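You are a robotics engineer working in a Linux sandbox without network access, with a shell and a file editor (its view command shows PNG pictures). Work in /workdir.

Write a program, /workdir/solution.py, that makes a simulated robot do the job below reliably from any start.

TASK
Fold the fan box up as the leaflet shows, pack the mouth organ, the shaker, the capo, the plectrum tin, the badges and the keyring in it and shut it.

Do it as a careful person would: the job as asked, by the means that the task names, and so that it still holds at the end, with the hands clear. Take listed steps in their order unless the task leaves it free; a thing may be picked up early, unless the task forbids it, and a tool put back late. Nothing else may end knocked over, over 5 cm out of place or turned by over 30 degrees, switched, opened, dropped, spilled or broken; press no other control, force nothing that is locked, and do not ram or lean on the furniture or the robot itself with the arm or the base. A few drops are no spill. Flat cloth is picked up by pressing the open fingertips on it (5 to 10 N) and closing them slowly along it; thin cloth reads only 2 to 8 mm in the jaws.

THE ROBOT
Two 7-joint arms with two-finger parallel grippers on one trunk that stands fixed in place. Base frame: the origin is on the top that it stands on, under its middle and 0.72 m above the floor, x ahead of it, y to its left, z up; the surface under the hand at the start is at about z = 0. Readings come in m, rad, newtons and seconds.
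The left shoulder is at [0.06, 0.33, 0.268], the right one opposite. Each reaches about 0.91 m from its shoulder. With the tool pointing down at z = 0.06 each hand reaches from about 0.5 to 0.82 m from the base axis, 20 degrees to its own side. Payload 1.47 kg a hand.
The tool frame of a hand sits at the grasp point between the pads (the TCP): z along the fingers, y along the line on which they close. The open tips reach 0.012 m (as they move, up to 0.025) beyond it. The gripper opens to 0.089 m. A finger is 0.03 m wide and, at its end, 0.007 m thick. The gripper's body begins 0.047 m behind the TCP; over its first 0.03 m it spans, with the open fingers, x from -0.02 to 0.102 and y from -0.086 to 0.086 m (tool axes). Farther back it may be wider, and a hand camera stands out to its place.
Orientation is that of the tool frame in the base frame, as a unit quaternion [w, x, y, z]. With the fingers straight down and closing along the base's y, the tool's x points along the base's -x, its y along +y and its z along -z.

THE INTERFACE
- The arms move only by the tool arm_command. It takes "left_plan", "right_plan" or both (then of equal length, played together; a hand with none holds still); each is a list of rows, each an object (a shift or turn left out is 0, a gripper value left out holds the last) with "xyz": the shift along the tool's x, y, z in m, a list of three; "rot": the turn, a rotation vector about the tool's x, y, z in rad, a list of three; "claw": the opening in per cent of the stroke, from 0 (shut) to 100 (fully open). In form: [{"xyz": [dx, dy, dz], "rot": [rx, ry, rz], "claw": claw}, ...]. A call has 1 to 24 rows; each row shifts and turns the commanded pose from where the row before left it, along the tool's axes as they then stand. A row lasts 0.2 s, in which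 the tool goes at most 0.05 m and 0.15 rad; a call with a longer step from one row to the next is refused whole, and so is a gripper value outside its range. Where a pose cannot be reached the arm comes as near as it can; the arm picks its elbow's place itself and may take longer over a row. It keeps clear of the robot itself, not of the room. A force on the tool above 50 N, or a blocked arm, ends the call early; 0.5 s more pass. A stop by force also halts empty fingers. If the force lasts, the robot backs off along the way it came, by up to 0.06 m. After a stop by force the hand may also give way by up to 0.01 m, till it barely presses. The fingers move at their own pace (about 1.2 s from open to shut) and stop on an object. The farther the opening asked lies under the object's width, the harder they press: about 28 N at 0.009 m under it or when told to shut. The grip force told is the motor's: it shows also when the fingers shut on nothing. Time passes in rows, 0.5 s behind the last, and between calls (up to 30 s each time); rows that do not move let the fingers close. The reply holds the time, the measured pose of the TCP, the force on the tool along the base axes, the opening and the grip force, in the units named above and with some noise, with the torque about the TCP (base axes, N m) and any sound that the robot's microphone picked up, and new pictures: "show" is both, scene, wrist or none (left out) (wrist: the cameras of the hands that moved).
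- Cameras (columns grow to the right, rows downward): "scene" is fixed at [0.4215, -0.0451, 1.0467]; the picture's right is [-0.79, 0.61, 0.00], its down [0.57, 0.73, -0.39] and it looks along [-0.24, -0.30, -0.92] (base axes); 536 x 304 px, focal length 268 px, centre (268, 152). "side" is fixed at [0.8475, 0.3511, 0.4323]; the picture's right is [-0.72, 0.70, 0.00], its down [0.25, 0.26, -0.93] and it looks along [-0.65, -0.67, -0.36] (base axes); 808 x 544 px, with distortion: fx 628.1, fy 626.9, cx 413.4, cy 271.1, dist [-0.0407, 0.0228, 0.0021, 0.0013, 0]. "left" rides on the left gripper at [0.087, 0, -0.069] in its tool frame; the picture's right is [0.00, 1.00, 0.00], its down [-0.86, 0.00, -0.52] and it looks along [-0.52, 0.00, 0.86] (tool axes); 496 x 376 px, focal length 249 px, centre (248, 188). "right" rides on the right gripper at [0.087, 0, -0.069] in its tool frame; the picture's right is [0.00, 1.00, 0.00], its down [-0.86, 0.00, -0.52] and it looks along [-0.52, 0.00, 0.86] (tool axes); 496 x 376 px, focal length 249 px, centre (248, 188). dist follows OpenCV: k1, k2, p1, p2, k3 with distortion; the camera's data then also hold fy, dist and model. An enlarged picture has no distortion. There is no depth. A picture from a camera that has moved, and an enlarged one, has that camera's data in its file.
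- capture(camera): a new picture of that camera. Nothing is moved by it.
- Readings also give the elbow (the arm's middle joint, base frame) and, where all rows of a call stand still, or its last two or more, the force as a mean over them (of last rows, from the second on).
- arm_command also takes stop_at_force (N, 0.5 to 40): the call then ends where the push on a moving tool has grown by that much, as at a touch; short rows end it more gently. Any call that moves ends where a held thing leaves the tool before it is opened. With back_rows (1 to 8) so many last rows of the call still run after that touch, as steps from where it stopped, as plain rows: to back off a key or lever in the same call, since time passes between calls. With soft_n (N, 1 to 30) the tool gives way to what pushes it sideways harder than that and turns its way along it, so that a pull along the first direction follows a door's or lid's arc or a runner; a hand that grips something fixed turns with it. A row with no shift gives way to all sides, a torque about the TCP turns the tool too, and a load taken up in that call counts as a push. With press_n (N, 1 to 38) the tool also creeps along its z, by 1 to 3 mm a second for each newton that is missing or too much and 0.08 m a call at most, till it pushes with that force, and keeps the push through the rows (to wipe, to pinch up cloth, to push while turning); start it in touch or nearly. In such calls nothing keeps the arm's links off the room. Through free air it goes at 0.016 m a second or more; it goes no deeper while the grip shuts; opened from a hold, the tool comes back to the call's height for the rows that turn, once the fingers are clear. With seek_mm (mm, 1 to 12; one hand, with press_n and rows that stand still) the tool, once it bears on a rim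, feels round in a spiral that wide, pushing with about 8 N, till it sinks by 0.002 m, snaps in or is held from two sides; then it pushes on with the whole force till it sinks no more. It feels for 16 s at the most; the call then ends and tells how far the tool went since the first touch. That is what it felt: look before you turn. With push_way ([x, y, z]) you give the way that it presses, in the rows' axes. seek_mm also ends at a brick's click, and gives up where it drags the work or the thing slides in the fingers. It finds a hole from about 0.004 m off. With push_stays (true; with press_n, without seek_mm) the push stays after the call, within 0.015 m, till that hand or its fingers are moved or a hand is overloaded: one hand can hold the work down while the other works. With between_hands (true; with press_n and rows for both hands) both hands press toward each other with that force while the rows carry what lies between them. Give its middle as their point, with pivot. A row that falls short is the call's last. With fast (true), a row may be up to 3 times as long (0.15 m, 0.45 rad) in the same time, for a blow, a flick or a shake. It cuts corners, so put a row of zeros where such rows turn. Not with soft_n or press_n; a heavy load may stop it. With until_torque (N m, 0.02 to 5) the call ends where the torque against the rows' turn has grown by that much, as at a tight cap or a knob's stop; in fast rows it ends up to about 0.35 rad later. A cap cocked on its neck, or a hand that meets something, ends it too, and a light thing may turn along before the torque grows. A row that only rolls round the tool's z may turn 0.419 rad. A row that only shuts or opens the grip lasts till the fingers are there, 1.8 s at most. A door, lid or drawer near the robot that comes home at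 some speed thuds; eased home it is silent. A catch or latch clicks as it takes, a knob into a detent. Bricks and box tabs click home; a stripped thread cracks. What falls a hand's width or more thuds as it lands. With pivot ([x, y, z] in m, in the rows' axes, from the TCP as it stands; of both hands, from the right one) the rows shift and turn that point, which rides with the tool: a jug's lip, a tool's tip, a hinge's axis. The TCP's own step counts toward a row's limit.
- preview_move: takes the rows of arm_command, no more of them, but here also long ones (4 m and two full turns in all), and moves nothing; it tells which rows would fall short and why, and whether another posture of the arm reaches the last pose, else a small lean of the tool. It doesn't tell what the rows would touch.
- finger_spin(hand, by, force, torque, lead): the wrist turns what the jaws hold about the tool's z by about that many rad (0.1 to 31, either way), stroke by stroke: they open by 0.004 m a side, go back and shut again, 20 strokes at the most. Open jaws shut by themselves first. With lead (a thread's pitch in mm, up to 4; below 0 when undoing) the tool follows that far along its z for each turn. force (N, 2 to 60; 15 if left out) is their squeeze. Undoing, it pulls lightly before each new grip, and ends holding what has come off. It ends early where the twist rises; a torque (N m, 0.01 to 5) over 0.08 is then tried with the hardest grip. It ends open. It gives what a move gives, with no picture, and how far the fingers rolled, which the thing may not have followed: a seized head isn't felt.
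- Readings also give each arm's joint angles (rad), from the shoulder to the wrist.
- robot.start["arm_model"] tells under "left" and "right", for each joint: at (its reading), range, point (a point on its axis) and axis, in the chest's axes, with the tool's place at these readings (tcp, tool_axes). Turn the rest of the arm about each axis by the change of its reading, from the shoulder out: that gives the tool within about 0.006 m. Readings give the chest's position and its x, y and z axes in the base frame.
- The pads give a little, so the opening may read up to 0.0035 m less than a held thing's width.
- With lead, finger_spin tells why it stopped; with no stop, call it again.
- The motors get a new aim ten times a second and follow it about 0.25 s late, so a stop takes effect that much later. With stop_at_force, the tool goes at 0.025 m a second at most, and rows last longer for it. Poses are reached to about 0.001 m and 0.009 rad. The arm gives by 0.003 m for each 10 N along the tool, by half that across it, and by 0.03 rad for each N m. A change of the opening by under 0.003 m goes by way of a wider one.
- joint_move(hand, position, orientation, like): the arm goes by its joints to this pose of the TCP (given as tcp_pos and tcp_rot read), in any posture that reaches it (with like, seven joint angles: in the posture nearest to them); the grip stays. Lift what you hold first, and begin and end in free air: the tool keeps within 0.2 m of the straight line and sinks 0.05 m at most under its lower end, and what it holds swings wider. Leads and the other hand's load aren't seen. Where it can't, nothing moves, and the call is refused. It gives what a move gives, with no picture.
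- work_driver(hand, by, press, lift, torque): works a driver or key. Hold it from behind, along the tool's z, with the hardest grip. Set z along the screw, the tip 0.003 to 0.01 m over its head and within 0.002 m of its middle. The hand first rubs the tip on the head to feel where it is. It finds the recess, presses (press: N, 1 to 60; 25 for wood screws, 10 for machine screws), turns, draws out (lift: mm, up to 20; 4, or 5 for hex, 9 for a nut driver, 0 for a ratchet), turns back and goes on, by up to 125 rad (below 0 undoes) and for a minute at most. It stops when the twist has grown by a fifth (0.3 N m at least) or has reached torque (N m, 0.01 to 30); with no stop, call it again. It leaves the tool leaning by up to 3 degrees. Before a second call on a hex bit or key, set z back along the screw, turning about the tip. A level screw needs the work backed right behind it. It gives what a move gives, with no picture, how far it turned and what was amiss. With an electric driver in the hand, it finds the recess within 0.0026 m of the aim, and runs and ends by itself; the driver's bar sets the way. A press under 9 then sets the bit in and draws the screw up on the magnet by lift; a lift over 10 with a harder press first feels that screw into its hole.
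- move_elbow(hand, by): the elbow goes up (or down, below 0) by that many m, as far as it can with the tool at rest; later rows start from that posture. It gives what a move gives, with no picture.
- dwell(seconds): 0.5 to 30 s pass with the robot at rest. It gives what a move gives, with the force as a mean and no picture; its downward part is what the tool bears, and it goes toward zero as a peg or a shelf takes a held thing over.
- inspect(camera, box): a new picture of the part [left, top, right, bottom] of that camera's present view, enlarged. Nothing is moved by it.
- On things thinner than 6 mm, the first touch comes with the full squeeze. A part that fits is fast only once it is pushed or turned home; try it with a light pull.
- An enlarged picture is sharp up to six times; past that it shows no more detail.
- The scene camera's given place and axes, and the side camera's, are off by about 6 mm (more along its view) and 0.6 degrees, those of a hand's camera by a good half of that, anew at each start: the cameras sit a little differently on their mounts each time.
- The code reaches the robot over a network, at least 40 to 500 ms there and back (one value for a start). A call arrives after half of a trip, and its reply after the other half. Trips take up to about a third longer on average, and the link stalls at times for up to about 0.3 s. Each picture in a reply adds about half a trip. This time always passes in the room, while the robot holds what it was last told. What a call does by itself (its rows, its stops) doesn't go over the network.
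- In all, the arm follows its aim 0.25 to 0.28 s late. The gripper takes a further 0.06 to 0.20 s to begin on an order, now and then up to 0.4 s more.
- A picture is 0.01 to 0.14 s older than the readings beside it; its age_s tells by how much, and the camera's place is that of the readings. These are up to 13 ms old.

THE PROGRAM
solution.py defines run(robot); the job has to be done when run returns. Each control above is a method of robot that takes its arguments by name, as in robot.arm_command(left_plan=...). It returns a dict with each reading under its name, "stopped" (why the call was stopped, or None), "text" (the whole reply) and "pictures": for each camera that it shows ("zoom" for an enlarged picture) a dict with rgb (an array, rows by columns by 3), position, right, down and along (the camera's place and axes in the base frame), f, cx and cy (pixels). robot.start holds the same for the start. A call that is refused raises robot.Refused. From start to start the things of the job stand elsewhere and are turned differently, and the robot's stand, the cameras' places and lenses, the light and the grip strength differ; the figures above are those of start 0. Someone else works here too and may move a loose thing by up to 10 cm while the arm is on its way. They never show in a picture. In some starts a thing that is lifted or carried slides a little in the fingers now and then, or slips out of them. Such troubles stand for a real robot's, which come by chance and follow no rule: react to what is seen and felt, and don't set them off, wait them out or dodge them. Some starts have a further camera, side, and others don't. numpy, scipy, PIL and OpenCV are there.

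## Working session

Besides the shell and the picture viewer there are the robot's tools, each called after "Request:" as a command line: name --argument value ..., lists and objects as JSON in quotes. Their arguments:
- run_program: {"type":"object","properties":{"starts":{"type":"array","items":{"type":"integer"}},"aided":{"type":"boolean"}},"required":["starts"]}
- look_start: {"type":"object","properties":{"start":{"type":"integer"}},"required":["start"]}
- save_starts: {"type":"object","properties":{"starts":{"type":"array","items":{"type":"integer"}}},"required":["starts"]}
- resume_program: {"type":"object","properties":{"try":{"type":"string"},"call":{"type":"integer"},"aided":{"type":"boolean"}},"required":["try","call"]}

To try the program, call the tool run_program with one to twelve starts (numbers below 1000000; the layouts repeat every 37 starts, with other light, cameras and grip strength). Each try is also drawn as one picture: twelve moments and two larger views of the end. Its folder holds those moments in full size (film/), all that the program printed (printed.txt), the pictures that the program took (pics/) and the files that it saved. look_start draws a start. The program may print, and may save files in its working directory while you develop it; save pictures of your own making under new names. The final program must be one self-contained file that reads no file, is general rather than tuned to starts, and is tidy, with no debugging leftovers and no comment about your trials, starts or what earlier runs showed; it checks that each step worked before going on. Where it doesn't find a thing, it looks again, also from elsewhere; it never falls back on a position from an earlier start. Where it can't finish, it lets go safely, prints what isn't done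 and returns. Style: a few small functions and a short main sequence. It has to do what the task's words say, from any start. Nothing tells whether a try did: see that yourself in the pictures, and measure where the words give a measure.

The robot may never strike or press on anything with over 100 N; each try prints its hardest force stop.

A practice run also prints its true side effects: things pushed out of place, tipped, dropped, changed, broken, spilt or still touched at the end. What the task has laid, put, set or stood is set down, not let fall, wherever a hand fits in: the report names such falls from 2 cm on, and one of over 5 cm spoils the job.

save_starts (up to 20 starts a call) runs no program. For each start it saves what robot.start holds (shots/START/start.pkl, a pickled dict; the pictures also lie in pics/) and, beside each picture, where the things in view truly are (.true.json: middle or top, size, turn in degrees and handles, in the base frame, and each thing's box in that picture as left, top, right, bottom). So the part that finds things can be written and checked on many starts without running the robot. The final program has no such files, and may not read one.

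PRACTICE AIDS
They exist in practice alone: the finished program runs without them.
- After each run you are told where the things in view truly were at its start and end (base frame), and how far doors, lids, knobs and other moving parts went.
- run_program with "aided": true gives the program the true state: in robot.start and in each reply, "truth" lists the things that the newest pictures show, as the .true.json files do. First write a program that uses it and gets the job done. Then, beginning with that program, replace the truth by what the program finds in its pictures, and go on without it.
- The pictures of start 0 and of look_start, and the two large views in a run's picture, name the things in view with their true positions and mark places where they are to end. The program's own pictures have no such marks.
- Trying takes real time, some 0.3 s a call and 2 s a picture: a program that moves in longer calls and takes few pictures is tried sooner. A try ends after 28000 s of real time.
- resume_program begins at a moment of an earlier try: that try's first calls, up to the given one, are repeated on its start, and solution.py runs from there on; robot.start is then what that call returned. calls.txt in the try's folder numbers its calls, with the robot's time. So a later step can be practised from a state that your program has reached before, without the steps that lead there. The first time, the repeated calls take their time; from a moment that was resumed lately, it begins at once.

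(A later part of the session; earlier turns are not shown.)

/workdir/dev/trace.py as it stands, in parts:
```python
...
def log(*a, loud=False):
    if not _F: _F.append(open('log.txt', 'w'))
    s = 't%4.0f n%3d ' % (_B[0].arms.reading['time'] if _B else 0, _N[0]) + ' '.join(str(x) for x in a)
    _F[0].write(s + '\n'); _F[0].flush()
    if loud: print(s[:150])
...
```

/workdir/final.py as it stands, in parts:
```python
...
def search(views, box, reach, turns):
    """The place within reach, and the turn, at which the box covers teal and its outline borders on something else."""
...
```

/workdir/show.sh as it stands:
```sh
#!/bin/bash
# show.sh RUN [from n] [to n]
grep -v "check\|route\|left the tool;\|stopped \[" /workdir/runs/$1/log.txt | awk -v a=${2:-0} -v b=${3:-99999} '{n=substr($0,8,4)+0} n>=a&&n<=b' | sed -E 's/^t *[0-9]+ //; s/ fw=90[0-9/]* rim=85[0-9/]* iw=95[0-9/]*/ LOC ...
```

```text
truly, at the start (base frame, m): fan box middle [0.294, 0.227, 0.002], turned 34.0 degrees; mouth organ middle [0.414, -0.222, 0.019], turned 73.0 degrees; fan box inside top [0.293, 0.228, 0.003], turned 34.0 degrees; shaker middle [0.263, -0.171, 0.018], turned 74.0 degrees; capo middle [0.338, -0.197, 0.017], turned 69.0 degrees; plectrum tin middle [0.45, -0.118, 0.016], turned 68.0 degrees; badges middle [0.298, -0.067, 0.017], turned 71.0 degrees; keyring middle [0.374, -0.092, 0.018], turned 75.0 degrees; gift board middle [0.353, -0.154, 0.004], turned 71.0 degrees; fan box front wall middle [0.359, 0.13, 0.002], turned to -0.0 degrees (shut 90.0, open 0.0); fan box wall top middle [0.375, 0.106, 0.002], turned to -0.0 degrees (shut 90.0, open 0.0); fan box inner wall middle [0.391, 0.082, 0.002], turned to 0.0 degrees (shut 90.0, open 0.0); fan box right front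 ear middle [0.461, 0.197, 0.002], turned to -0.0 degrees (shut 90.0, open 0.0); fan box left front ear middle [0.258, 0.061, 0.002], turned to -0.0 degrees (shut 90.0, open 0.0); fan box right side middle [0.395, 0.295, 0.002], turned to 0.0 degrees (shut 90.0, open 0.0); fan box left side middle [0.193, 0.159, 0.002], turned to 0.0 degrees (shut 90.0, open 0.0)
truly, at the end (base frame, m): fan box middle [0.38, 0.12, 0.002], turned -55.0 degrees; mouth organ middle [0.406, 0.157, 0.015], turned 14.0 degrees; fan box inside top [0.381, 0.121, 0.003], turned -55.0 degrees; shaker middle [0.356, 0.096, 0.013], turned -164.0 degrees; capo middle [0.431, 0.123, 0.019], turned -165.0 degrees; plectrum tin middle [0.45, -0.118, 0.016], turned 68.0 degrees; badges middle [0.298, -0.067, 0.017], turned 71.0 degrees; keyring middle [0.374, -0.092, 0.018], turned 75.0 degrees; fan box left lid wing middle [0.505, 0.316, 0.069], turned to 100.2 degrees (shut 90.0, open 0.0); fan box left back ear middle [0.414, 0.227, 0.027], turned to 87.0 degrees (shut 90.0, open 0.0); fan box lid flap middle [0.631, 0.296, 0.105], turned to 44.9 degrees (shut 90.0, open 0.0); fan box left side middle [0.324, 0.199, 0.027], turned to 90.1 degrees (shut 90.0, open 0.0)
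truly, parts that move: fan box front wall turns from 90 (shut) to 0 (open) degrees: -0 at the start, -0.4 to 90.6 on the way, 89.5 at the end; fan box wall top turns from 90 (shut) to 0 (open) degrees: -0 at the start, -0 to 97.8 on the way, 81.9 at the end; fan box inner wall turns from 90 (shut) to 0 (open) degrees: 0 at the start, 0 to 110.5 on the way, 97.2 at the end; fan box right front ear turns from 90 (shut) to 0 (open) degrees: -0 at the start, -78.9 to 162.7 on the way, 89.6 at the end; fan box left front ear turns from 90 (shut) to 0 (open) degrees: -0 at the start, -78.8 to 161.1 on the way, 89.6 at the end; fan box right side turns from 90 (shut) to 0 (open) degrees: 0 at the start, 0 to 161.4 on the way, 90.1 at the end; fan box left side turns from 90 (shut) to 0 (open) degrees: 0 at the start, 0 to 161.4 on the way, 90.1 at the end; fan box right lid wing turns from 90 (shut) to 0 (open) degrees: 0 at the start, 0 to 172 on the way, 100.8 at the end
t 250 n130 TROUBLE the right hand was stopped (stopped in row 10 (right hand): the force on the tool changed by as much as was asked; the commanded po
t 292 n153 TROUBLE the right hand was stopped (stopped in row 9 (right hand): the force on the tool changed by as much as was asked; the commanded pos
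t 413 n213 TROUBLE the right hand was stopped (stopped in row 11 (right hand): the force on the tool changed by as much as was asked; the commanded po
t1655 n826 TROUBLE the capo has been moved
t1702 n848 TROUBLE the capo is not to be seen
t1752 n871 TROUBLE the capo is not to be seen
t1804 n894 TROUBLE the capo is not to be seen
t1857 n917 TROUBLE the capo is not to be seen
t1866 n921 TROUBLE the capo is not to be seen
Stopped, because the capo is not to be seen. Not done: capo, plectrum tin, badges, keyring, mouth organ, shaker, lid.
t1866 n921 END real 2344

start 8: the program ran to its end; ended at 1980 s after 1051 calls; force stops 0; side effects: none; picture: runs/063_start8/film.png
truly, at the start (base frame, m): fan box middle [0.159, 0.137, 0.002], turned -7.0 degrees; mouth organ middle [0.244, -0.353, 0.019], turned 18.0 degrees; fan box inside top [0.159, 0.139, 0.003], turned -7.0 degrees; shaker middle [0.199, -0.2, 0.018], turned 19.0 degrees; capo middle [0.222, -0.277, 0.017], turned 14.0 degrees; plectrum tin middle [0.35, -0.323, 0.016], turned 13.0 degrees; badges middle [0.305, -0.169, 0.017], turned 16.0 degrees; keyring middle [0.327, -0.246, 0.018], turned 20.0 degrees; fan box right front ear middle [0.266, 0.006, 0.002], turned to -0.0 degrees (shut 90.0, open 0.0); fan box right side middle [0.28, 0.122, 0.002], turned to 0.0 degrees (shut 90.0, open 0.0); gift board middle [0.265, -0.264, 0.004], turned 16.0 degrees; fan box inner wall middle [0.138, -0.036, 0.002], turned to 0.0 degrees (shut 90.0, open 0.0); fan box wall top middle [0.141, -0.008, 0.002], turned to -0.0 degrees (shut 90.0, open 0.0); fan box front wall middle [0.145, 0.021, 0.002], turned to -0.0 degrees (shut 90.0, open 0.0); fan box right back ear middle [0.294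, 0.238, 0.002], turned to 0.0 degrees (shut 90.0, open 0.0)
truly, at the end (base frame, m): fan box middle [0.389, -0.038, 0.002], turned 7.0 degrees; mouth organ middle [0.333, -0.024, 0.014], turned -83.0 degrees; fan box inside top [0.389, -0.037, 0.003], turned 7.0 degrees; shaker middle [0.392, -0.081, 0.013], turned 97.0 degrees; capo middle [0.381, 0.003, 0.012], turned -83.0 degrees; plectrum tin middle [0.449, -0.076, 0.011], turned 97.0 degrees; badges middle [0.432, 0.003, 0.012], turned 23.0 degrees; keyring middle [0.34, -0.099, 0.013], turned 97.0 degrees; fan box wall top middle [0.4, -0.126, 0.052], turned to 94.1 degrees (shut 90.0, open 0.0); fan box lid middle [0.388, -0.031, 0.052], turned to 92.7 degrees (shut 90.0, open 0.0); fan box lid flap middle [0.399, -0.118, 0.031], turned to 87.0 degrees (shut 90.0, open 0.0); fan box back wall middle [0.378, 0.054, 0.027], turned to 87.6 degrees (shut 90.0, open 0.0); fan box front wall middle [0.401, -0.129, 0.027], turned to 89.5 degrees (shut 90.0, open 0.0); fan box inner wall middle [0.4, -0.122, 0.027], turned to 85.1 degrees (shut 90.0, open 0.0); fan box right back ear middle [0.446, 0.058, 0.027], turned to 89.5 degrees (shut 90.0, open 0.0); fan box left front ear middle [0.333, -0.134, 0.027], turned to 89.6 degrees (shut 90.0, open 0.0)
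truly, parts that move: fan box right front ear turns from 90 (shut) to 0 (open) degrees: -0 at the start, -78.9 to 155 on the way, 89.6 at the end; fan box right side turns from 90 (shut) to 0 (open) degrees: 0 at the start, 0 to 161.4 on the way, 89.9 at the end; fan box inner wall turns from 90 (shut) to 0 (open) degrees: 0 at the start, 0 to 110.2 on the way, 85.1 at the end; fan box wall top turns from 90 (shut) to 0 (open) degrees: -0 at the start, -0 to 97.8 on the way, 94.1 at the end; fan box front wall turns from 90 (shut) to 0 (open) degrees: -0 at the start, -0.1 to 90.6 on the way, 89.5 at the end; fan box right back ear turns from 90 (shut) to 0 (open) degrees: 0 at the start, -78.8 to 165.7 on the way, 89.5 at the end; fan box right lid wing turns from 90 (shut) to 0 (open) degrees: 0 at the start, 0 to 172 on the way, 99.4 at the end; fan box lid flap turns from 90 (shut) to 0 (open) degrees: 0 at the start, 0 to 100.2 on the way, 87 at the end
t 316 n165 TROUBLE the right hand was stopped (stopped in row 11 (right hand): the force on the tool changed by as much as was asked; the commanded po
t 364 n190 TROUBLE the right hand was stopped (stopped in row 10 (right hand): the force on the tool changed by as much as was asked; the commanded po
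t 413 n215 TROUBLE the right hand was stopped (stopped in row 10 (right hand): the force on the tool changed by as much as was asked; the commanded po
t 485 n254 TROUBLE the right hand was stopped (stopped in row 10 (right hand): the force on the tool changed by as much as was asked; the commanded po
t1649 n872 TROUBLE the lid jams
t1716 n906 TROUBLE the lid jams
t1979 n1051 END real 2478

start 9: the program ran to its end; ended at 768 s after 408 calls; force stops 0; side effects: none; picture: runs/063_start9/film.png
truly, at the start (base frame, m): fan box middle [0.231, -0.08, 0.002], turned 22.0 degrees; mouth organ middle [0.274, -0.486, 0.019], turned 167.0 degrees; fan box inside top [0.23, -0.078, 0.003], turned 22.0 degrees; shaker middle [0.232, -0.64, 0.018], turned 168.0 degrees; capo middle [0.253, -0.563, 0.017], turned 163.0 degrees; plectrum tin middle [0.168, -0.457, 0.016], turned 162.0 degrees; badges middle [0.126, -0.612, 0.017], turned 165.0 degrees; keyring middle [0.147, -0.534, 0.018], turned 169.0 degrees; fan box right side middle [0.345, -0.035, 0.002], turned to 0.0 degrees (shut 90.0, open 0.0); fan box right front ear middle [0.388, -0.144, 0.002], turned to -0.0 degrees (shut 90.0, open 0.0); fan box right back ear middle [0.301, 0.074, 0.002], turned to 0.0 degrees (shut 90.0, open 0.0); fan box front wall middle [0.274, -0.189, 0.002], turned to -0.0 degrees (shut 90.0, open 0.0); fan box wall top middle [0.285, -0.216, 0.002], turned to -0.0 degrees (shut 90.0, open 0.0); fan box inner wall middle [0.296, -0.242, 0.002], turned to 0.0 degrees (shut 90.0, open 0.0); fan box back wall middle [0.188, 0.029, 0.002], turned to -0.0 degrees (shut 90.0, open 0.0); gift board middle [0.209, -0.551, 0.004], turned 165.0 degrees
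truly, at the end (base frame, m): fan box middle [0.348, 0.003, 0.002], turned 12.0 degrees; mouth organ middle [0.274, -0.486, 0.019], turned 167.0 degrees; fan box inside top [0.348, 0.005, 0.003], turned 12.0 degrees; shaker middle [0.232, -0.64, 0.018], turned 168.0 degrees; capo middle [0.253, -0.563, 0.017], turned 163.0 degrees; plectrum tin middle [0.168, -0.457, 0.016], turned 162.0 degrees; badges middle [0.126, -0.612, 0.017], turned 165.0 degrees; keyring middle [0.147, -0.534, 0.018], turned 169.0 degrees; gift board middle [0.209, -0.551, 0.004], turned 165.0 degrees; fan box lid flap middle [0.276, 0.332, 0.002], turned to -0.0 degrees (shut 90.0, open 0.0); fan box right lid wing middle [0.408, 0.255, 0.002], turned to 0.0 degrees (shut 90.0, open 0.0); fan box lid middle [0.299, 0.227, 0.002], turned to 0.0 degrees (shut 90.0, open 0.0)
truly, parts that move: fan box right side turns from 90 (shut) to 0 (open) degrees: 0 at the start, 0 to 161.1 on the way, 90.1 at the end; fan box right front ear turns from 90 (shut) to 0 (open) degrees: -0 at the start, -78.8 to 163.5 on the way, 84.1 at the end; fan box right back ear turns from 90 (shut) to 0 (open) degrees: 0 at the start, -78.8 to 0.2 on the way, -41 at the end; fan box front wall turns from 90 (shut) to 0 (open) degrees: -0 at the start, -1.3 to 0.1 on the way, -0.2 at the end; fan box wall top turns from 90 (shut) to 0 (open) degrees: -0 at the start, -0 to 1.4 on the way, 1.3 at the end; fan box inner wall turns from 90 (shut) to 0 (open) degrees: 0 at the start, 0 to 0.8 on the way, 0.8 at the end; fan box back wall turns from 90 (shut) to 0 (open) degrees: -0 at the start, -0.2 to 0.3 on the way, 0.1 at the end; fan box right lid wing turns from 90 (shut) to 0 (open) degrees: 0 at the start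, 0 to 0 on the way, 0 at the end
t 352 n185 TROUBLE the right hand was stopped (stopped in row 11 (right hand): the force on the tool changed by as much as was asked; the commanded po
t 395 n208 TROUBLE the right hand was stopped (stopped in row 10 (right hand): the force on the tool changed by as much as was asked; the commanded po
t 441 n232 TROUBLE the right hand was stopped (stopped in row 10 (right hand): the force on the tool changed by as much as was asked; the commanded po
t 518 n272 TROUBLE the right hand was stopped (stopped in row 10 (right hand): the force on the tool changed by as much as was asked; the commanded po
t 565 n297 TROUBLE the right hand was stopped (stopped in row 10 (right hand): the force on the tool changed by as much as was asked; the commanded po
t 640 n338 TROUBLE the right hand was stopped (stopped in row 10 (right hand): the force on the tool changed by as much as was asked; the commanded po
t 687 n364 TROUBLE the right hand was stopped (stopped in row 10 (right hand): the force on the tool changed by as much as was asked; the commanded po
t 761 n404 TROUBLE the right hand was stopped (stopped in row 10 (right hand): the force on the tool changed by as much as was asked; the commanded po
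t 768 n408 TROUBLE the right hand was stopped (stopped in row 10 (right hand): the force on the tool changed by as much as was asked; the commanded po
Stopped, because the right hand was stopped (stopped in row 10 (right hand): the force on the tool changed by as much as was asked; the commanded pose now lies on the row's line, as far along as the tool got). Not done: right front ear, left front ear, right back ear, left back ear, front wall, inner wall, right side, left side, tabs, right wing, left wing, flap, back wall, mouth organ, shaker, capo, plectrum tin, badges, keyring, lid.
t 768 n408 END real 1007

start 10: the program ran to its end; ended at 744 s after 248 calls; force stops 0; side effects: none; picture: runs/063_start10/film.png
truly, at the start (base frame, m): fan box middle [0.21, 0.159, 0.002], turned 166.0 degrees; mouth organ middle [0.23, 0.663, 0.019], turned 174.0 degrees; fan box inside top [0.21, 0.157, 0.003], turned 166.0 degrees; shaker middle [0.207, 0.505, 0.018], turned 175.0 degrees; capo middle [0.219, 0.584, 0.017], turned 170.0 degrees; plectrum tin middle [0.122, 0.679, 0.016], turned 169.0 degrees; badges middle [0.098, 0.521, 0.017], turned 172.0 degrees; keyring middle [0.11, 0.6, 0.018], turned 176.0 degrees; box leaflet middle [0.504, -0.025, 0.133], turned -90.0 degrees; gift board middle [0.174, 0.591, 0.004], turned 172.0 degrees; fan box left back ear middle [0.3, 0.016, 0.002], turned to 0.0 degrees (shut 90.0, open 0.0); fan box left side middle [0.329, 0.13, 0.002], turned to 0.0 degrees (shut 90.0, open 0.0); fan box left lid wing middle [0.263, -0.094, 0.002], turned to 0.0 degrees (shut 90.0, open 0.0); fan box left front ear middle [0.357, 0.244, 0.002], turned to -0.0 degrees (shut 90.0, open 0.0); fan box back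 wall middle [0.182, 0.045, 0.002], turned to -0.0 degrees (shut 90.0, open 0.0); lead tester power switch middle [0.426, 0.878, 0.122], turned to -0.0 degrees (shut 0.0, open 50.0)
truly, at the end (base frame, m): fan box middle [0.217, 0.078, 0.002], turned 178.0 degrees; mouth organ middle [0.23, 0.663, 0.019], turned 174.0 degrees; fan box inside top [0.217, 0.077, 0.003], turned 178.0 degrees; shaker middle [0.207, 0.505, 0.018], turned 175.0 degrees; capo middle [0.219, 0.584, 0.017], turned 170.0 degrees; plectrum tin middle [0.122, 0.679, 0.016], turned 169.0 degrees; badges middle [0.098, 0.521, 0.017], turned 172.0 degrees; keyring middle [0.11, 0.6, 0.018], turned 176.0 degrees; gift board middle [0.174, 0.591, 0.004], turned 172.0 degrees; patch chart middle [0.629, 0.52, 0.133], turned -90.0 degrees; fan box inner wall middle [0.224, 0.253, 0.002], turned to 0.3 degrees (shut 90.0, open 0.0); fan box lid flap middle [0.204, -0.258, 0.002], turned to 0.0 degrees (shut 90.0, open 0.0)
truly, parts that move: fan box left back ear turns from 90 (shut) to 0 (open) degrees: 0 at the start, -78.9 to 0.1 on the way, -41 at the end; fan box left side turns from 90 (shut) to 0 (open) degrees: 0 at the start, 0 to 161.2 on the way, 87.2 at the end; fan box left lid wing turns from 90 (shut) to 0 (open) degrees: 0 at the start, 0 to 0.1 on the way, 0.1 at the end; fan box left front ear turns from 90 (shut) to 0 (open) degrees: -0 at the start, -78.9 to 164.4 on the way, 85.7 at the end; fan box back wall turns from 90 (shut) to 0 (open) degrees: -0 at the start, -0 to 0.3 on the way, 0.1 at the end; lead tester power switch turns from 0 (shut) to 50 (open) degrees: -0 at the start, -0 to -0 on the way, -0 at the end; fan box lid turns from 90 (shut) to 0 (open) degrees: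 0 at the start, -0.2 to 0 on the way, -0.1 at the end; fan box inner wall turns from 90 (shut) to 0 (open) degrees: -0 at the start, -0 to 0.3 on the way, 0.3 at the end
t 431 n165 TROUBLE the left hand was stopped (stopped in row 10 (left hand): the force on the tool changed by as much as was asked; the commanded pose
t 508 n198 TROUBLE there is no place at which the arms have room for the right front ear
t 536 n204 TROUBLE there is no place at which the arms have room for the right front ear
t 560 n210 TROUBLE there is no place at which the arms have room for the right front ear
t 583 n216 TROUBLE there is no place at which the arms have room for the right front ear
t 607 n222 TROUBLE there is no place at which the arms have room for the right front ear
t 632 n228 TROUBLE there is no place at which the arms have room for the right front ear
t 662 n234 TROUBLE there is no place at which the arms have room for the right front ear
t 692 n240 TROUBLE there is no place at which the arms have room for the right front ear
t 722 n246 TROUBLE there is no place at which the arms have room for the right front ear
t 744 n248 TROUBLE there is no place at which the arms have room for the right front ear
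Stopped, because there is no place at which the arms have room for the right front ear. Not done: right front ear, left front ear, right back ear, left back ear, front wall, inner wall, right side, left side, tabs, right wing, left wing, flap, back wall, mouth organ, shaker, capo, plectrum tin, badges, keyring, lid.
t 744 n248 END real 1149

start 11: the program ran to its end; ended at 753 s after 386 calls; force stops 0; side effects: none; picture: runs/063_start11/film.png
truly, at the start (base frame, m): fan box middle [0.255, 0.014, 0.002], turned 9.0 degrees; mouth organ middle [0.225, -0.502, 0.019], turned -3.0 degrees; fan box inside top [0.254, 0.016, 0.003], turned 9.0 degrees; shaker middle [0.24, -0.343, 0.018], turned -2.0 degrees; capo middle [0.232, -0.422, 0.017], turned -7.0 degrees; plectrum tin middle [0.334, -0.512, 0.016], turned -8.0 degrees; badges middle [0.349, -0.353, 0.017], turned -5.0 degrees; keyring middle [0.342, -0.433, 0.018], turned -1.0 degrees; lead tester power switch middle [-0.075, -0.728, 0.122], turned to -0.0 degrees (shut 0.0, open 50.0); lead tester test button middle [-0.13, -0.8, 0.113], slid to -0.0 (shut 0.0, open 0.002); fan box right front ear middle [0.394, -0.082, 0.002], turned to -0.0 degrees (shut 90.0, open 0.0); fan box right side middle [0.375, 0.034, 0.002], turned to 0.0 degrees (shut 90.0, open 0.0); fan box right back ear middle [0.356, 0.149, 0.002], turned to 0.0 degrees (shut 90.0, open 0.0); fan box front wall middle [0.273, -0.102, 0.002], turned to -0.0 degrees (shut 90.0, open 0.0); fan box wall top middle [0.278, -0.13, 0.002], turned to -0.0 degrees (shut 90.0, open 0.0); fan box inner wall middle [0.283, -0.158, 0.002], turned to 0.0 degrees (shut 90.0, open 0.0)
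truly, at the end (base frame, m): fan box middle [0.34, -0.001, 0.002], turned 8.0 degrees; mouth organ middle [0.225, -0.502, 0.019], turned -3.0 degrees; fan box inside top [0.34, 0.001, 0.003], turned 8.0 degrees; shaker middle [0.24, -0.343, 0.018], turned -2.0 degrees; capo middle [0.232, -0.422, 0.017], turned -7.0 degrees; plectrum tin middle [0.334, -0.512, 0.016], turned -8.0 degrees; badges middle [0.349, -0.353, 0.017], turned -5.0 degrees; keyring middle [0.342, -0.433, 0.018], turned -1.0 degrees; fan box right side middle [0.436, 0.014, 0.027], turned to 90.0 degrees (shut 90.0, open 0.0); fan box right front ear middle [0.42, -0.08, 0.027], turned to 86.6 degrees (shut 90.0, open 0.0); fan box right back ear middle [0.439, 0.125, 0.027], turned to -41.5 degrees (shut 90.0, open 0.0); fan box back wall middle [0.323, 0.116, 0.002], turned to -0.0 degrees (shut 90.0, open 0.0); fan box front wall middle [0.358, -0.117, 0.002], turned to 0.0 degrees (shut 90.0, open 0.0); fan box left side middle [0.246, -0.014, 0.027], turned to 92.9 degrees (shut 90.0, open 0.0); fan box wall top middle [0.362, -0.145, 0.002], turned to 1.2 degrees (shut 90.0, open 0.0); fan box inner wall middle [0.366, -0.173, 0.003], turned to 1.1 degrees (shut 90.0, open 0.0)
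truly, parts that move: lead tester power switch turns from 0 (shut) to 50 (open) degrees: -0 at the start, -0 to -0 on the way, -0 at the end; lead tester test button slides from 0 (shut) to 2 (open) mm: -0 at the start, -0 to -0 on the way, -0 at the end; fan box right front ear turns from 90 (shut) to 0 (open) degrees: -0 at the start, -78.9 to 167.5 on the way, 86.6 at the end; fan box right side turns from 90 (shut) to 0 (open) degrees: 0 at the start, 0 to 161.3 on the way, 90 at the end; fan box right back ear turns from 90 (shut) to 0 (open) degrees: 0 at the start, -78.9 to 0.1 on the way, -41.5 at the end; fan box front wall turns from 90 (shut) to 0 (open) degrees: -0 at the start, -1.3 to 0.1 on the way, 0 at the end; fan box wall top turns from 90 (shut) to 0 (open) degrees: -0 at the start, -0 to 1.3 on the way, 1.2 at the end; fan box inner wall turns from 90 (shut) to 0 (open) degrees: 0 at the start, 0 to 1.2 on the way, 1.1 at the end
t 363 n184 TROUBLE the right hand was stopped (stopped in row 9 (right hand): the force on the tool changed by as much as was asked; the commanded pos
t 410 n209 TROUBLE the right hand was stopped (stopped in row 10 (right hand): the force on the tool changed by as much as was asked; the commanded po
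t 490 n250 TROUBLE the right hand was stopped (stopped in row 10 (right hand): the force on the tool changed by as much as was asked; the commanded po
t 536 n274 TROUBLE the right hand was stopped (stopped in row 10 (right hand): the force on the tool changed by as much as was asked; the commanded po
t 611 n316 TROUBLE the right hand was stopped (stopped in row 9 (right hand): the force on the tool changed by as much as was asked; the commanded pos
t 660 n341 TROUBLE the right hand was stopped (stopped in row 10 (right hand): the force on the tool changed by as much as was asked; the commanded po
t 711 n367 TROUBLE the right hand was stopped (stopped in row 9 (right hand): the force on the tool changed by as much as was asked; the commanded pos
t 752 n385 TROUBLE the right hand was stopped (stopped in row 9 (right hand): the force on the tool changed by as much as was asked; the commanded pos
Stopped, because the right hand was stopped (stopped in row 9 (right hand): the force on the tool changed by as much as was asked; the commanded pose now lies on the row's line, as far along as the tool got). Not done: right front ear, left front ear, right back ear, left back ear, front wall, inner wall, right side, left side, tabs, right wing, left wing, flap, back wall, mouth organ, shaker, capo, plectrum tin, badges, keyring, lid.
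t 753 n386 END real 976

start 15: the program ran to its end; ended at 1501 s after 769 calls; force stops 0; side effects: none; picture: runs/063_start15/film.png
truly, at the start (base frame, m): fan box middle [0.068, 0.158, 0.002], turned 177.0 degrees; mouth organ middle [0.25, 0.491, 0.019], turned 11.0 degrees; fan box inside top [0.067, 0.156, 0.003], turned 177.0 degrees; shaker middle [0.224, 0.649, 0.018], turned 12.0 degrees; capo middle [0.237, 0.57, 0.017], turned 7.0 degrees; plectrum tin middle [0.358, 0.509, 0.016], turned 6.0 degrees; badges middle [0.332, 0.667, 0.017], turned 9.0 degrees; keyring middle [0.345, 0.588, 0.018], turned 13.0 degrees; box leaflet middle [0.603, 0.017, 0.133], turned -89.0 degrees; gift board middle [0.281, 0.578, 0.004], turned 9.0 degrees; fan box left back ear middle [0.183, 0.035, 0.002], turned to 0.0 degrees (shut 90.0, open 0.0); fan box left side middle [0.19, 0.151, 0.002], turned to 0.0 degrees (shut 90.0, open 0.0); fan box left lid wing middle [0.167, -0.081, 0.002], turned to 0.0 degrees (shut 90.0, open 0.0); lead tester power switch middle [0.426, 0.878, 0.122], turned to -0.0 degrees (shut 0.0, open 50.0); fan box left front ear middle [0.195, 0.269, 0.002], turned to -0.0 degrees (shut 90.0, open 0.0)
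truly, at the end (base frame, m): fan box middle [0.342, 0.007, 0.002], turned 174.0 degrees; mouth organ middle [0.393, -0.026, 0.014], turned 84.0 degrees; fan box inside top [0.342, 0.005, 0.003], turned 174.0 degrees; shaker middle [0.345, 0.039, 0.013], turned -95.0 degrees; capo middle [0.34, -0.041, 0.012], turned -95.0 degrees; plectrum tin middle [0.291, 0.047, 0.011], turned -96.0 degrees; badges middle [0.29, -0.026, 0.012], turned -86.0 degrees; keyring middle [0.401, 0.049, 0.013], turned -96.0 degrees; fan box wall top middle [0.351, 0.095, 0.053], turned to 81.4 degrees (shut 90.0, open 0.0); fan box lid middle [0.341, 0.0, 0.052], turned to 92.5 degrees (shut 90.0, open 0.0); fan box lid flap middle [0.35, 0.086, 0.031], turned to 87.2 degrees (shut 90.0, open 0.0); fan box inner wall middle [0.351, 0.091, 0.028], turned to 97.7 degrees (shut 90.0, open 0.0); fan box front wall middle [0.351, 0.098, 0.027], turned to 89.5 degrees (shut 90.0, open 0.0); fan box right front ear middle [0.284, 0.101, 0.027], turned to 89.6 degrees (shut 90.0, open 0.0); fan box left front ear middle [0.418, 0.088, 0.027], turned to 89.6 degrees (shut 90.0, open 0.0); fan box right lid wing middle [0.254, 0.012, 0.033], turned to 100.1 degrees (shut 90.0, open 0.0)
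truly, parts that move: fan box left back ear turns from 90 (shut) to 0 (open) degrees: 0 at the start, -78.9 to 164.4 on the way, 89.5 at the end; fan box left side turns from 90 (shut) to 0 (open) degrees: 0 at the start, 0 to 161.5 on the way, 89.9 at the end; fan box left lid wing turns from 90 (shut) to 0 (open) degrees: 0 at the start, 0 to 172 on the way, 100.4 at the end; lead tester power switch turns from 0 (shut) to 50 (open) degrees: -0 at the start, -0 to -0 on the way, -0 at the end; fan box left front ear turns from 90 (shut) to 0 (open) degrees: -0 at the start, -78.8 to 160.2 on the way, 89.6 at the end; fan box back wall turns from 90 (shut) to 0 (open) degrees: -0 at the start, -0.3 to 90.5 on the way, 87.6 at the end; fan box lid turns from 90 (shut) to 0 (open) degrees: 0 at the start, -0.2 to 92.5 on the way, 92.5 at the end; fan box front wall turns from 90 (shut) to 0 (open) degrees: -0 at the start, -0.9 to 90.5 on the way, 89.5 at the end
t 389 n189 TROUBLE the left hand was stopped (stopped in row 10 (left hand): the force on the tool changed by as much as was asked; the commanded pose
t1501 n769 END real 1962

start 18: the program ran to its end; ended at 855 s after 390 calls; force stops 0; side effects: none; picture: runs/063_start18/film.png
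truly, at the start (base frame, m): fan box middle [0.163, -0.13, 0.002], turned 7.0 degrees; mouth organ middle [0.034, -0.544, 0.019], turned -96.0 degrees; fan box inside top [0.162, -0.129, 0.003], turned 7.0 degrees; shaker middle [0.192, -0.567, 0.018], turned -95.0 degrees; capo middle [0.113, -0.556, 0.017], turned -100.0 degrees; plectrum tin middle [0.018, -0.653, 0.016], turned -101.0 degrees; badges middle [0.176, -0.676, 0.017], turned -98.0 degrees; keyring middle [0.097, -0.664, 0.018], turned -94.0 degrees; lead tester power switch middle [-0.125, -0.878, 0.122], turned to -0.0 degrees (shut 0.0, open 50.0); gift board middle [0.107, -0.6, 0.004], turned -98.0 degrees; fan box right side middle [0.284, -0.116, 0.002], turned to 0.0 degrees (shut 90.0, open 0.0); fan box right back ear middle [0.27, 0.0, 0.002], turned to 0.0 degrees (shut 90.0, open 0.0); fan box right front ear middle [0.297, -0.233, 0.002], turned to -0.0 degrees (shut 90.0, open 0.0); fan box right lid wing middle [0.247, 0.114, 0.002], turned to 0.0 degrees (shut 90.0, open 0.0); fan box back wall middle [0.149, -0.014, 0.002], turned to -0.0 degrees (shut 90.0, open 0.0); fan box front wall middle [0.176, -0.247, 0.002], turned to -0.0 degrees (shut 90.0, open 0.0)
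truly, at the end (base frame, m): fan box middle [0.325, 0.167, 0.002], turned 3.0 degrees; mouth organ middle [0.034, -0.544, 0.019], turned -96.0 degrees; fan box inside top [0.325, 0.168, 0.003], turned 3.0 degrees; shaker middle [0.192, -0.567, 0.018], turned -95.0 degrees; capo middle [0.113, -0.556, 0.017], turned -100.0 degrees; plectrum tin middle [0.018, -0.653, 0.016], turned -101.0 degrees; badges middle [0.176, -0.676, 0.017], turned -98.0 degrees; keyring middle [0.097, -0.664, 0.018], turned -94.0 degrees; fan box lid flap middle [0.305, 0.503, 0.002], turned to -0.0 degrees (shut 90.0, open 0.0); fan box lid middle [0.311, 0.396, 0.002], turned to -0.0 degrees (shut 90.0, open 0.0); fan box right lid wing middle [0.423, 0.406, 0.002], turned to 0.0 degrees (shut 90.0, open 0.0); fan box left lid wing middle [0.199, 0.392, 0.002], turned to 0.1 degrees (shut 90.0, open 0.0); fan box right back ear middle [0.434, 0.283, 0.027], turned to -42.3 degrees (shut 90.0, open 0.0); fan box back wall middle [0.318, 0.284, 0.002], turned to -0.0 degrees (shut 90.0, open 0.0); fan box left back ear middle [0.204, 0.269, 0.028], turned to -41.8 degrees (shut 90.0, open 0.0); gift board middle [0.107, -0.6, 0.004], turned -98.0 degrees
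truly, parts that move: lead tester power switch turns from 0 (shut) to 50 (open) degrees: -0 at the start, -0 to -0 on the way, -0 at the end; fan box right side turns from 90 (shut) to 0 (open) degrees: 0 at the start, 0 to 161.5 on the way, 89.7 at the end; fan box right back ear turns from 90 (shut) to 0 (open) degrees: 0 at the start, -78.9 to 0.1 on the way, -42.3 at the end; fan box right front ear turns from 90 (shut) to 0 (open) degrees: -0 at the start, -78.9 to 162.8 on the way, 84.3 at the end; fan box right lid wing turns from 90 (shut) to 0 (open) degrees: 0 at the start, 0 to 0 on the way, 0 at the end; fan box back wall turns from 90 (shut) to 0 (open) degrees: -0 at the start, -0.1 to 0.3 on the way, -0 at the end; fan box front wall turns from 90 (shut) to 0 (open) degrees: -0 at the start, -1.1 to -0 on the way, 0 at the end; fan box inner wall turns from 90 (shut) to 0 (open) degrees: -0 at the start, -0 to 1 on the way, 1 at the end
t 350 n160 TROUBLE the right hand was stopped (stopped in row 11 (right hand): the force on the tool changed by as much as was asked; the commanded po
t 489 n222 TROUBLE the right hand was stopped (stopped in row 10 (right hand): the force on the tool changed by as much as was asked; the commanded po
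t 538 n245 TROUBLE the right hand was stopped (stopped in row 10 (right hand): the force on the tool changed by as much as was asked; the commanded po
t 623 n285 TROUBLE the right hand was stopped (stopped in row 10 (right hand): the force on the tool changed by as much as was asked; the commanded po
t 708 n324 TROUBLE the right hand was stopped (stopped in row 11 (right hand): the force on the tool changed by as much as was asked; the commanded po
t 794 n363 TROUBLE the right hand was stopped (stopped in row 10 (right hand): the force on the tool changed by as much as was asked; the commanded po
t 846 n386 TROUBLE the right hand was stopped (stopped in row 10 (right hand): the force on the tool changed by as much as was asked; the commanded po
t 855 n390 TROUBLE the right hand was stopped (stopped in row 10 (right hand): the force on the tool changed by as much as was asked; the commanded po
Stopped, because the right hand was stopped (stopped in row 10 (right hand): the force on the tool changed by as much as was asked; the commanded pose now lies on the row's line, as far along as the tool got). Not done: right front ear, left front ear, right back ear, left back ear, front wall, inner wall, right side, left side, tabs, right wing, left wing, flap, back wall, mouth organ, shaker, capo, plectrum tin, badges, keyring, lid.
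t 855 n390 END real 1107
```

```bash
cd /workdir; W=200 ./show.sh 063_start11 100 300 | grep -v "edge" | cut -c1-150; python3 /tmp/loc.py 063_start11 172 186 rl; cat /tmp/loc.py; diff keep/061/fold.py dev/fold.py | grep -A28 "def ear_job\|ear_job" | head -60
```

```text
n131 box (0.301, 0.005, 9.7) a0.88 err [0.7 0.3] -0.3 rs=95/94 rfe=-42/-42 rbe=-42/-42 ls=94/93 lfe=-41/-42 lbe=-45
n131 STAGE ['r front ear', 'l front ear']
n131 plan r 0 23 room 0.049
n153 box (0.299, 0.006, 8.8) a0.89 err [1.4 0.2] -0.2 rs=89/88 rfe=86/87 rbe=-42/-42 ls=94/93 lfe=-41/-42 lbe=-45
n153 station ['l front ear', 'r back ear', 'l back ear'] 0.023 (0.340, 0.000, 8.8)
n168 box (0.342, 0.000, 9.0) a0.83 err [1.9 0.2] -0.0 rs=92/90 rfe=85/87 rbe=-41/-42 ls=94/93 lfe=-42/-42 lbe=-45
n168 plan r 8 19 room 0.026
n184 TROUBLE the r hand was stopped row 9 the force on the tool changed by as much
n192 box (0.351, 0.005, 11.1) a0.82 err [1.9 0.2] 0.1 rs=92/90 rfe=85/87 rbe=-41/-42 ls=94/93 lfe=2/5 lbe=-45
n192 plan r 0 54 room 0.037
n209 TROUBLE the r hand was stopped row 10 the force on the tool changed by as much
n217 box (0.364, 0.014, 14.2) a0.81 err [2.4 0.2] 0.2 rs=92/90 rfe=86/87 rbe=-41/-42 ls=94/93 lfe=3/5 lbe=-45
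n217 station ['l front ear', 'r back ear', 'l back ear'] 0.022 (0.340, 0.000, -5.8)
n232 box (0.342, -0.002, -5.7) a0.90 err [ 2. -1.] 0.3 rs=93/90 rfe=84/87 rbe=-41/-42 ls=93/93 lfe=3/5 lbe=-44/-42
n232 plan r 8 29 room 0.023
n250 TROUBLE the r hand was stopped row 10 the force on the tool changed by as much
n258 box (0.357, 0.006, -2.2) a0.92 err [2. 1.] -0.2 rs=92/90 rfe=85/87 rbe=-41 ls=94/93 lfe=2/5 lbe=-44/-42
n258 plan r 0 15 room 0.037
n274 TROUBLE the r hand was stopped row 10 the force on the tool changed by as much
n282 box (0.369, 0.009, 1.0) a0.91 err [2.6 0.2] -0.0 rs=92/90 rfe=85/87 rbe=-41/-42 ls=94/93 lfe=3/5 lbe=-45/-42
n282 station ['l front ear', 'r back ear', 'l back ear'] 0.021 (0.340, 0.000, 1.0)
n297 box (0.341, 0.001, 0.9) a0.92 err [1.7 0.5] -0.1 rs=91/90 rfe=86/87 rbe=-41/-42 ls=95/93 lfe=3/5 lbe=-45
n297 plan r 4 38 room 0.026
n172 t340 arm_c ['l3'] | r [-13.8 -42.6 254.2] F[ 0.5 -0.2  0.4] o0.0503 | l [-27.  121.5  40.2] F[-0.4  0.4  0.3] o0.0000
n174 t342 arm_c ['l4'] | r [-13.8 -42.6 254.2] F[-0.1  0.2  0.1] o0.0503 | l [-27.4 121.   38.3] F[-0.1 -0.   0. ] o0.0000
n175 t344 arm_c ['l9'] | r [-13.9 -42.5 254.3] F[-0.2 -0.2  0. ] o0.0503 | l [-26.9 119.2  29.1] F[-1.5  1.8 13. ] o0.0000
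n176 t346 arm_c ['l3'] | r [-13.9 -42.5 254.3] F[ 0.4 -0.2 -0.2] o0.0503 | l [-26.9 119.3  29.1] F[-2.8  3.3 17.4] o0.0000
n177 t347 arm_c ['l3'] | r [-13.9 -42.5 254.3] F[-0.   0.  -0.1] o0.0503 | l [-27.  119.4  29.1] F[-1.   2.5 16.6] o0.0000
n178 t351 joint r | r [-142.7  -84.3  150. ] F[0.7 0.5 0.5] o0.0503 | l [-27.  119.3  29.1] F[-1.2  2.6 15.9] o0.0000
n179 t353 arm_c ['r1'] | r [-142.6  -84.2  150.2] F[0.1 0.2 0. ] o0.0002 | l [-27.  119.3  29.1] F[-0.9  2.  16.4] o0.0000
n181 t354 arm_c ['r2'] | r [-142.4  -84.4  109.6] F[-0.2 -0.8  0.1] o0.0002 | l [-27.  119.3  29.1] F[-0.5  2.4 16.9] o0.0000
n182 t358 arm_c ['r3'] | r [-142.5  -84.2   31.3] F[-0.9 -0.7 -0.9] o0.0002 | l [-26.9 119.3  29.1] F[-1.5  1.6 15.5] o0.0000
n184 t363 arm_c ['r17'] | r [ -93.6 -132.5   32. ] F[ 0.1 -0.6  0.1] o0.0002 | l [-27.  119.4  29.6] F[-0.5  1.3  3.5] o0.0000
n185 t364 arm_c ['l4'] | r [ -93.7 -132.4   31.9] F[ 0.1 -0.6  0.1] o0.0002 | l [-16.1 144.1 155.9] F[ 0.8 -0.3 -0.7] o0.0000
n186 t366 joint l | r [ -93.5 -132.3   32. ] F[-0.1 -0.5  0. ] o0.0002 | l [ 62.3 476.3 359.9] F[0.1 0.1 0.1] o0.0000
import re,sys,numpy as np
np.set_printoptions(suppress=True,precision=4,linewidth=200)
run,a,b,hand=sys.argv[1],int(sys.argv[2]),int(sys.argv[3]),sys.argv[4]
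box=None
for l in open('/workdir/runs/%s/log.txt'%run):
    m=re.match(r't *\d+ n *(\d+) +box \((.*?), (.*?), (.*?)\)',l)
    if m and int(m.group(1))<=a: box=[float(x) for x in m.groups()[1:]]
c,s=np.cos(np.radians(box[2])),np.sin(np.radians(box[2])); R=np.array([[c,-s,0],[s,c,0],[0,0,1]])
for l in open('/workdir/runs/%s/moves.txt'%run):
    n=int(l.split()[0][1:])
    if a<=n<=b:
        out=' '.join(l.split()[:4])
        for h in hand:
            m=re.search(h+r' p\[(.*?)\] F\[(.*?)\] o(\S+)',l)
            p=np.array(m.group(1).split(),float);F=np.array(m.group(2).split(),float)
            out+=' | %s %s F%s o%s'%(h,((p-[box[0],box[1],0])@R*1000).round(1),(F@R).round(1),m.group(3))
        print(out)
```

```bash
cd /workdir && sed -n '/^def ear_job/,/^def press_ear/p' keep/061/fold.py; cat > /tmp/ears.py <<'EOF'
import re, sys, glob
for run in sys.argv[1:]:
    L = open(run + '/log.txt').read().split('\n'); last = {}; stage = ''; out = []; pend = None
    for l in L:
        if 'STAGE' in l: stage = l
        if ' box (' in l:
            a = {k: int(t or v) for k, v, t in re.findall(r'(\w+)=(-?\d+)(?:/(-?\d+))?', l)}
            if pend:
                ch = max(('rfe', 'lfe', 'rbe', 'lbe'), key=lambda e: abs(a.get(e, 0) - last.get(e, 0)))
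                s = ch[0] + 's'
                out.append('%s %s%s s%d>%d e%d%s' % (ch if abs(a.get(ch, 0) - last.get(ch, 0)) > 8 else '?', *pend[:2], last.get(s, 0), a.get(s, 0), a.get(ch, 0), ' STOP' if pend[2] else '')); pend = None
            last = a
        m = re.search(r'plan (\w)\w+ (\d+)', l)
        if m and ' ear' in stage and last.get('fw', 0) < 50: pend = [m.group(1), m.group(2), 0]
        if 'TROUBLE' in l and pend: pend[2] = 1
    print(run[5:], ' | '.join(out))
EOF
python3 /tmp/ears.py runs/061_start* runs/063_start*
```

```text
def ear_job(name, first=-45, last=165, spots=(0.03, 0.115), upright=RIM):
    """Shut fingertips sweep an upright ear round its crease. They push low down and rise on the way,
    so that the side does not lean in and the ear's tip does not dig into the card under it."""
    sx, sy = np.sign(PANELS[name].hinge[:2])

    def at(R, angle, off=0.0):
        along, across = sy * Y * cos(angle) - sx * X * sin(angle), -sx * X * cos(angle) - sy * Y * sin(angle)
        return against(np.array([sx * 0.0965, sy * 0.088, np.interp(angle, (10, 80), (0.007, 0.013))]) + along * 0.04, across, R, off)
    turns = [down(turn(Z, a) @ X, *lean) for a in (0, 90, 180, 270)
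             for lean in [(X, 0), (sx * X + sy * Y, 20)] + [(turn(Z, b) @ X, 20) for b in (0, 90, 180, 270)]]
    turns = np.array([R for R in turns if R[2, 0] > -0.1])
    ways = [[[at(R, first - 20, 0.006)] + [at(R, angle) for angle in np.linspace(first, last, 20)]] for R in turns]
    overhang = 2 * (sx * turns[:, 0, 2] + 0.16 * abs(turns[:, 0, 1])).clip(0) + (sy * turns[:, 1, 2]).clip(0)
    points = [(-sx * x, -sy * y) for x in (-0.03, 0.03) for y in spots]
    return Job(ways, holds(points, unit([-0.5 * sx, -sy, 0]), upright), 0.025 * overhang[:, None] * (first < 0))


def fold_ear(bench, job, name):
    hand, (sweep,) = hold_and_reach(bench, job, -18 * Z)
    bench.arms.go(hand, sweep[1:], stop_at_force=12)
    bench.arms.go(hand, sweep[:-9:-2] + [sweep[8]])
    bench.arms.rise(hand)


def press_ear(bench, job, name):
061_start0 lfe r4 s89>85 e84 | rfe r0 s93>88 e84 | rbe l0 s88>87 e84 | lbe l15 s85>87 e82
061_start1 lfe r0 s89>86 e83 | rfe r3 s92>86 e82 | rbe l10 s86>74 e79 | lbe l4 s86>90 e5 STOP | ? l12 s90>90 e82 STOP | ? l4 s90>90 e82 STOP | ? l12 s90>90 e12 STOP | lbe l11 s90>86 e82
061_start11 
061_start15 rfe l12 s90>90 e5 STOP | ? l1 s90>90 e5 STOP | rfe l0 s90>86 e84 | lfe l0 s90>88 e83 | lbe r0 s88>88 e82 | ? r6 s90>89 e-42 STOP | rbe r17 s89>86 e83
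061_start2 rfe r0 s90>89 e84 | lfe r0 s82>79 e83 | lbe l4 s79>83 e4 STOP | rbe l0 s89>88 e85 | lbe l12 s83>83 e40 STOP | ? l12 s88>88 e84 STOP | lbe l0 s83>79 e81
061_start4 rfe l9 s85>81 e84 | lfe l0 s90>88 e86 | ? r17 s81>81 e84 STOP | ? r6 s81>81 e84 STOP | ? r17 s81>82 e84 STOP | ? r6 s82>81 e84 STOP | ? r17 s81>81 e84 STOP | ? r6 s81>82 e84 STOP | ? r6 s82>83 e84 STOP | ? r17 s83>83 e84 STOP | ? r17 s83>83 e84 STOP | rbe r3 s85>85 e8 STOP
061_start6 lfe r0 s93>87 e85 | rfe l0 s92>88 e81 | lbe r4 s87>91 e5 STOP | rbe l5 s88>88 e86 | ? r4 s88>88 e80 STOP | ? r4 s88>90 e80 STOP | lbe r3 s92>78 e80 | ? l12 s90>91 e80 STOP
061_start8 lfe r0 s92>94 e94 STOP | rfe r0 s90>90 e48 STOP | rfe r3 s90>85 e83 | rbe l0 s85>86 e83 | lbe l12 s90>92 e5 STOP | ? l4 s88>86 e82 STOP | ? l4 s92>92 e13 STOP
063_start1 lfe r0 s90>90 e5 STOP | ? r3 s90>90 e-40 STOP | ? r8 s92>91 e-38 STOP | ? r0 s91>91 e-38 STOP | lfe r3 s90>84 e82 | rfe l0 s90>86 e82 | rbe l4 s86>87 e84 | lbe r0 s84>86 e83
063_start10 lfe l0 s90>93 e5 STOP | lfe l0 s93>87 e86
063_start11 rfe r0 s94>88 e87 | lfe r8 s93>93 e5 STOP | ? r0 s90>90 e87 STOP | ? r8 s90>90 e-41 STOP | ? r0 s90>90 e-42 STOP | ? r4 s93>93 e-46 STOP | ? r10 s90>90 e87 STOP | ? r8 s90>90 e87 STOP
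063_start15 lfe l0 s90>88 e82 | rfe l6 s92>92 e5 STOP | rfe l6 s92>86 e84 | lbe r0 s88>88 e83 | rbe r0 s90>87 e84
063_start18 rfe r0 s90>93 e5 STOP | rfe r6 s93>89 e85 | lfe r0 s93>94 e5 STOP | ? r0 s94>94 e-40 STOP | ? r4 s90>90 e84 STOP | ? r10 s94>94 e-41 STOP | ? r0 s90>90 e84 STOP
063_start2 rfe r0 s90>88 e86 | lfe r0 s83>83 e4 STOP | ? r8 s83>83 e-31 STOP | ? r0 s88>88 e86 STOP | lfe l3 s83>80 e83 | rbe l1 s88>86 e83 | lbe l7 s80>76 e80
063_start3 rfe r0 s94>93 e6 STOP | lfe r0 s90>94 e5 STOP | ? r0 s93>93 e-41 STOP | ? r4 s93>93 e6 STOP | ? r8 s93>93 e-42 STOP | rfe r6 s93>88 e84 | lfe r1 s93>92 e46 STOP | lfe r8 s92>88 e84 | rbe l0 s88>89 e89 | lbe l7 s88>86 e84
063_start4 lfe l0 s91>87 e88 | rfe l6 s90>91 e0 STOP | ? l0 s91>92 e-38 STOP | rfe l7 s92>84 e47 STOP | rfe l0 s84>87 e84 | rbe r0 s90>86 e85 | lbe r0 s87>86 e86
063_start5 rfe l1 s92>87 e84 | lfe r0 s89>91 e5 STOP | lfe r3 s91>86 e84 | rbe l5 s87>75 e78 | lbe r0 s86>87 e83
063_start7 lfe r0 s90>93 e5 STOP | ? r8 s92>92 e-40 STOP | lfe r3 s93>86 e83 | rfe r0 s90>92 e5 STOP | rfe r6 s92>86 e84 | rbe l0 s86>87 e84 | lbe l3 s86>84 e82
063_start8 lfe r0 s90>90 e5 STOP | ? r8 s90>90 e-44 STOP | ? r8 s90>90 e-45 STOP | ? r0 s90>90 e-43 STOP | rfe l7 s90>83 e79 | lfe r3 s90>84 e82 | rbe l4 s83>89 e84 | lbe l7 s90>85 e83
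063_start9 rfe r0 s93>88 e84 | lfe r0 s89>92 e8 STOP | ? r0 s92>92 e-43 STOP | ? r8 s92>92 e-40 STOP | ? r8 s92>92 e-41 STOP | ? r10 s92>92 e-45 STOP | ? r4 s92>92 e-45 STOP | ? r10 s92>92 e-44 STOP
```

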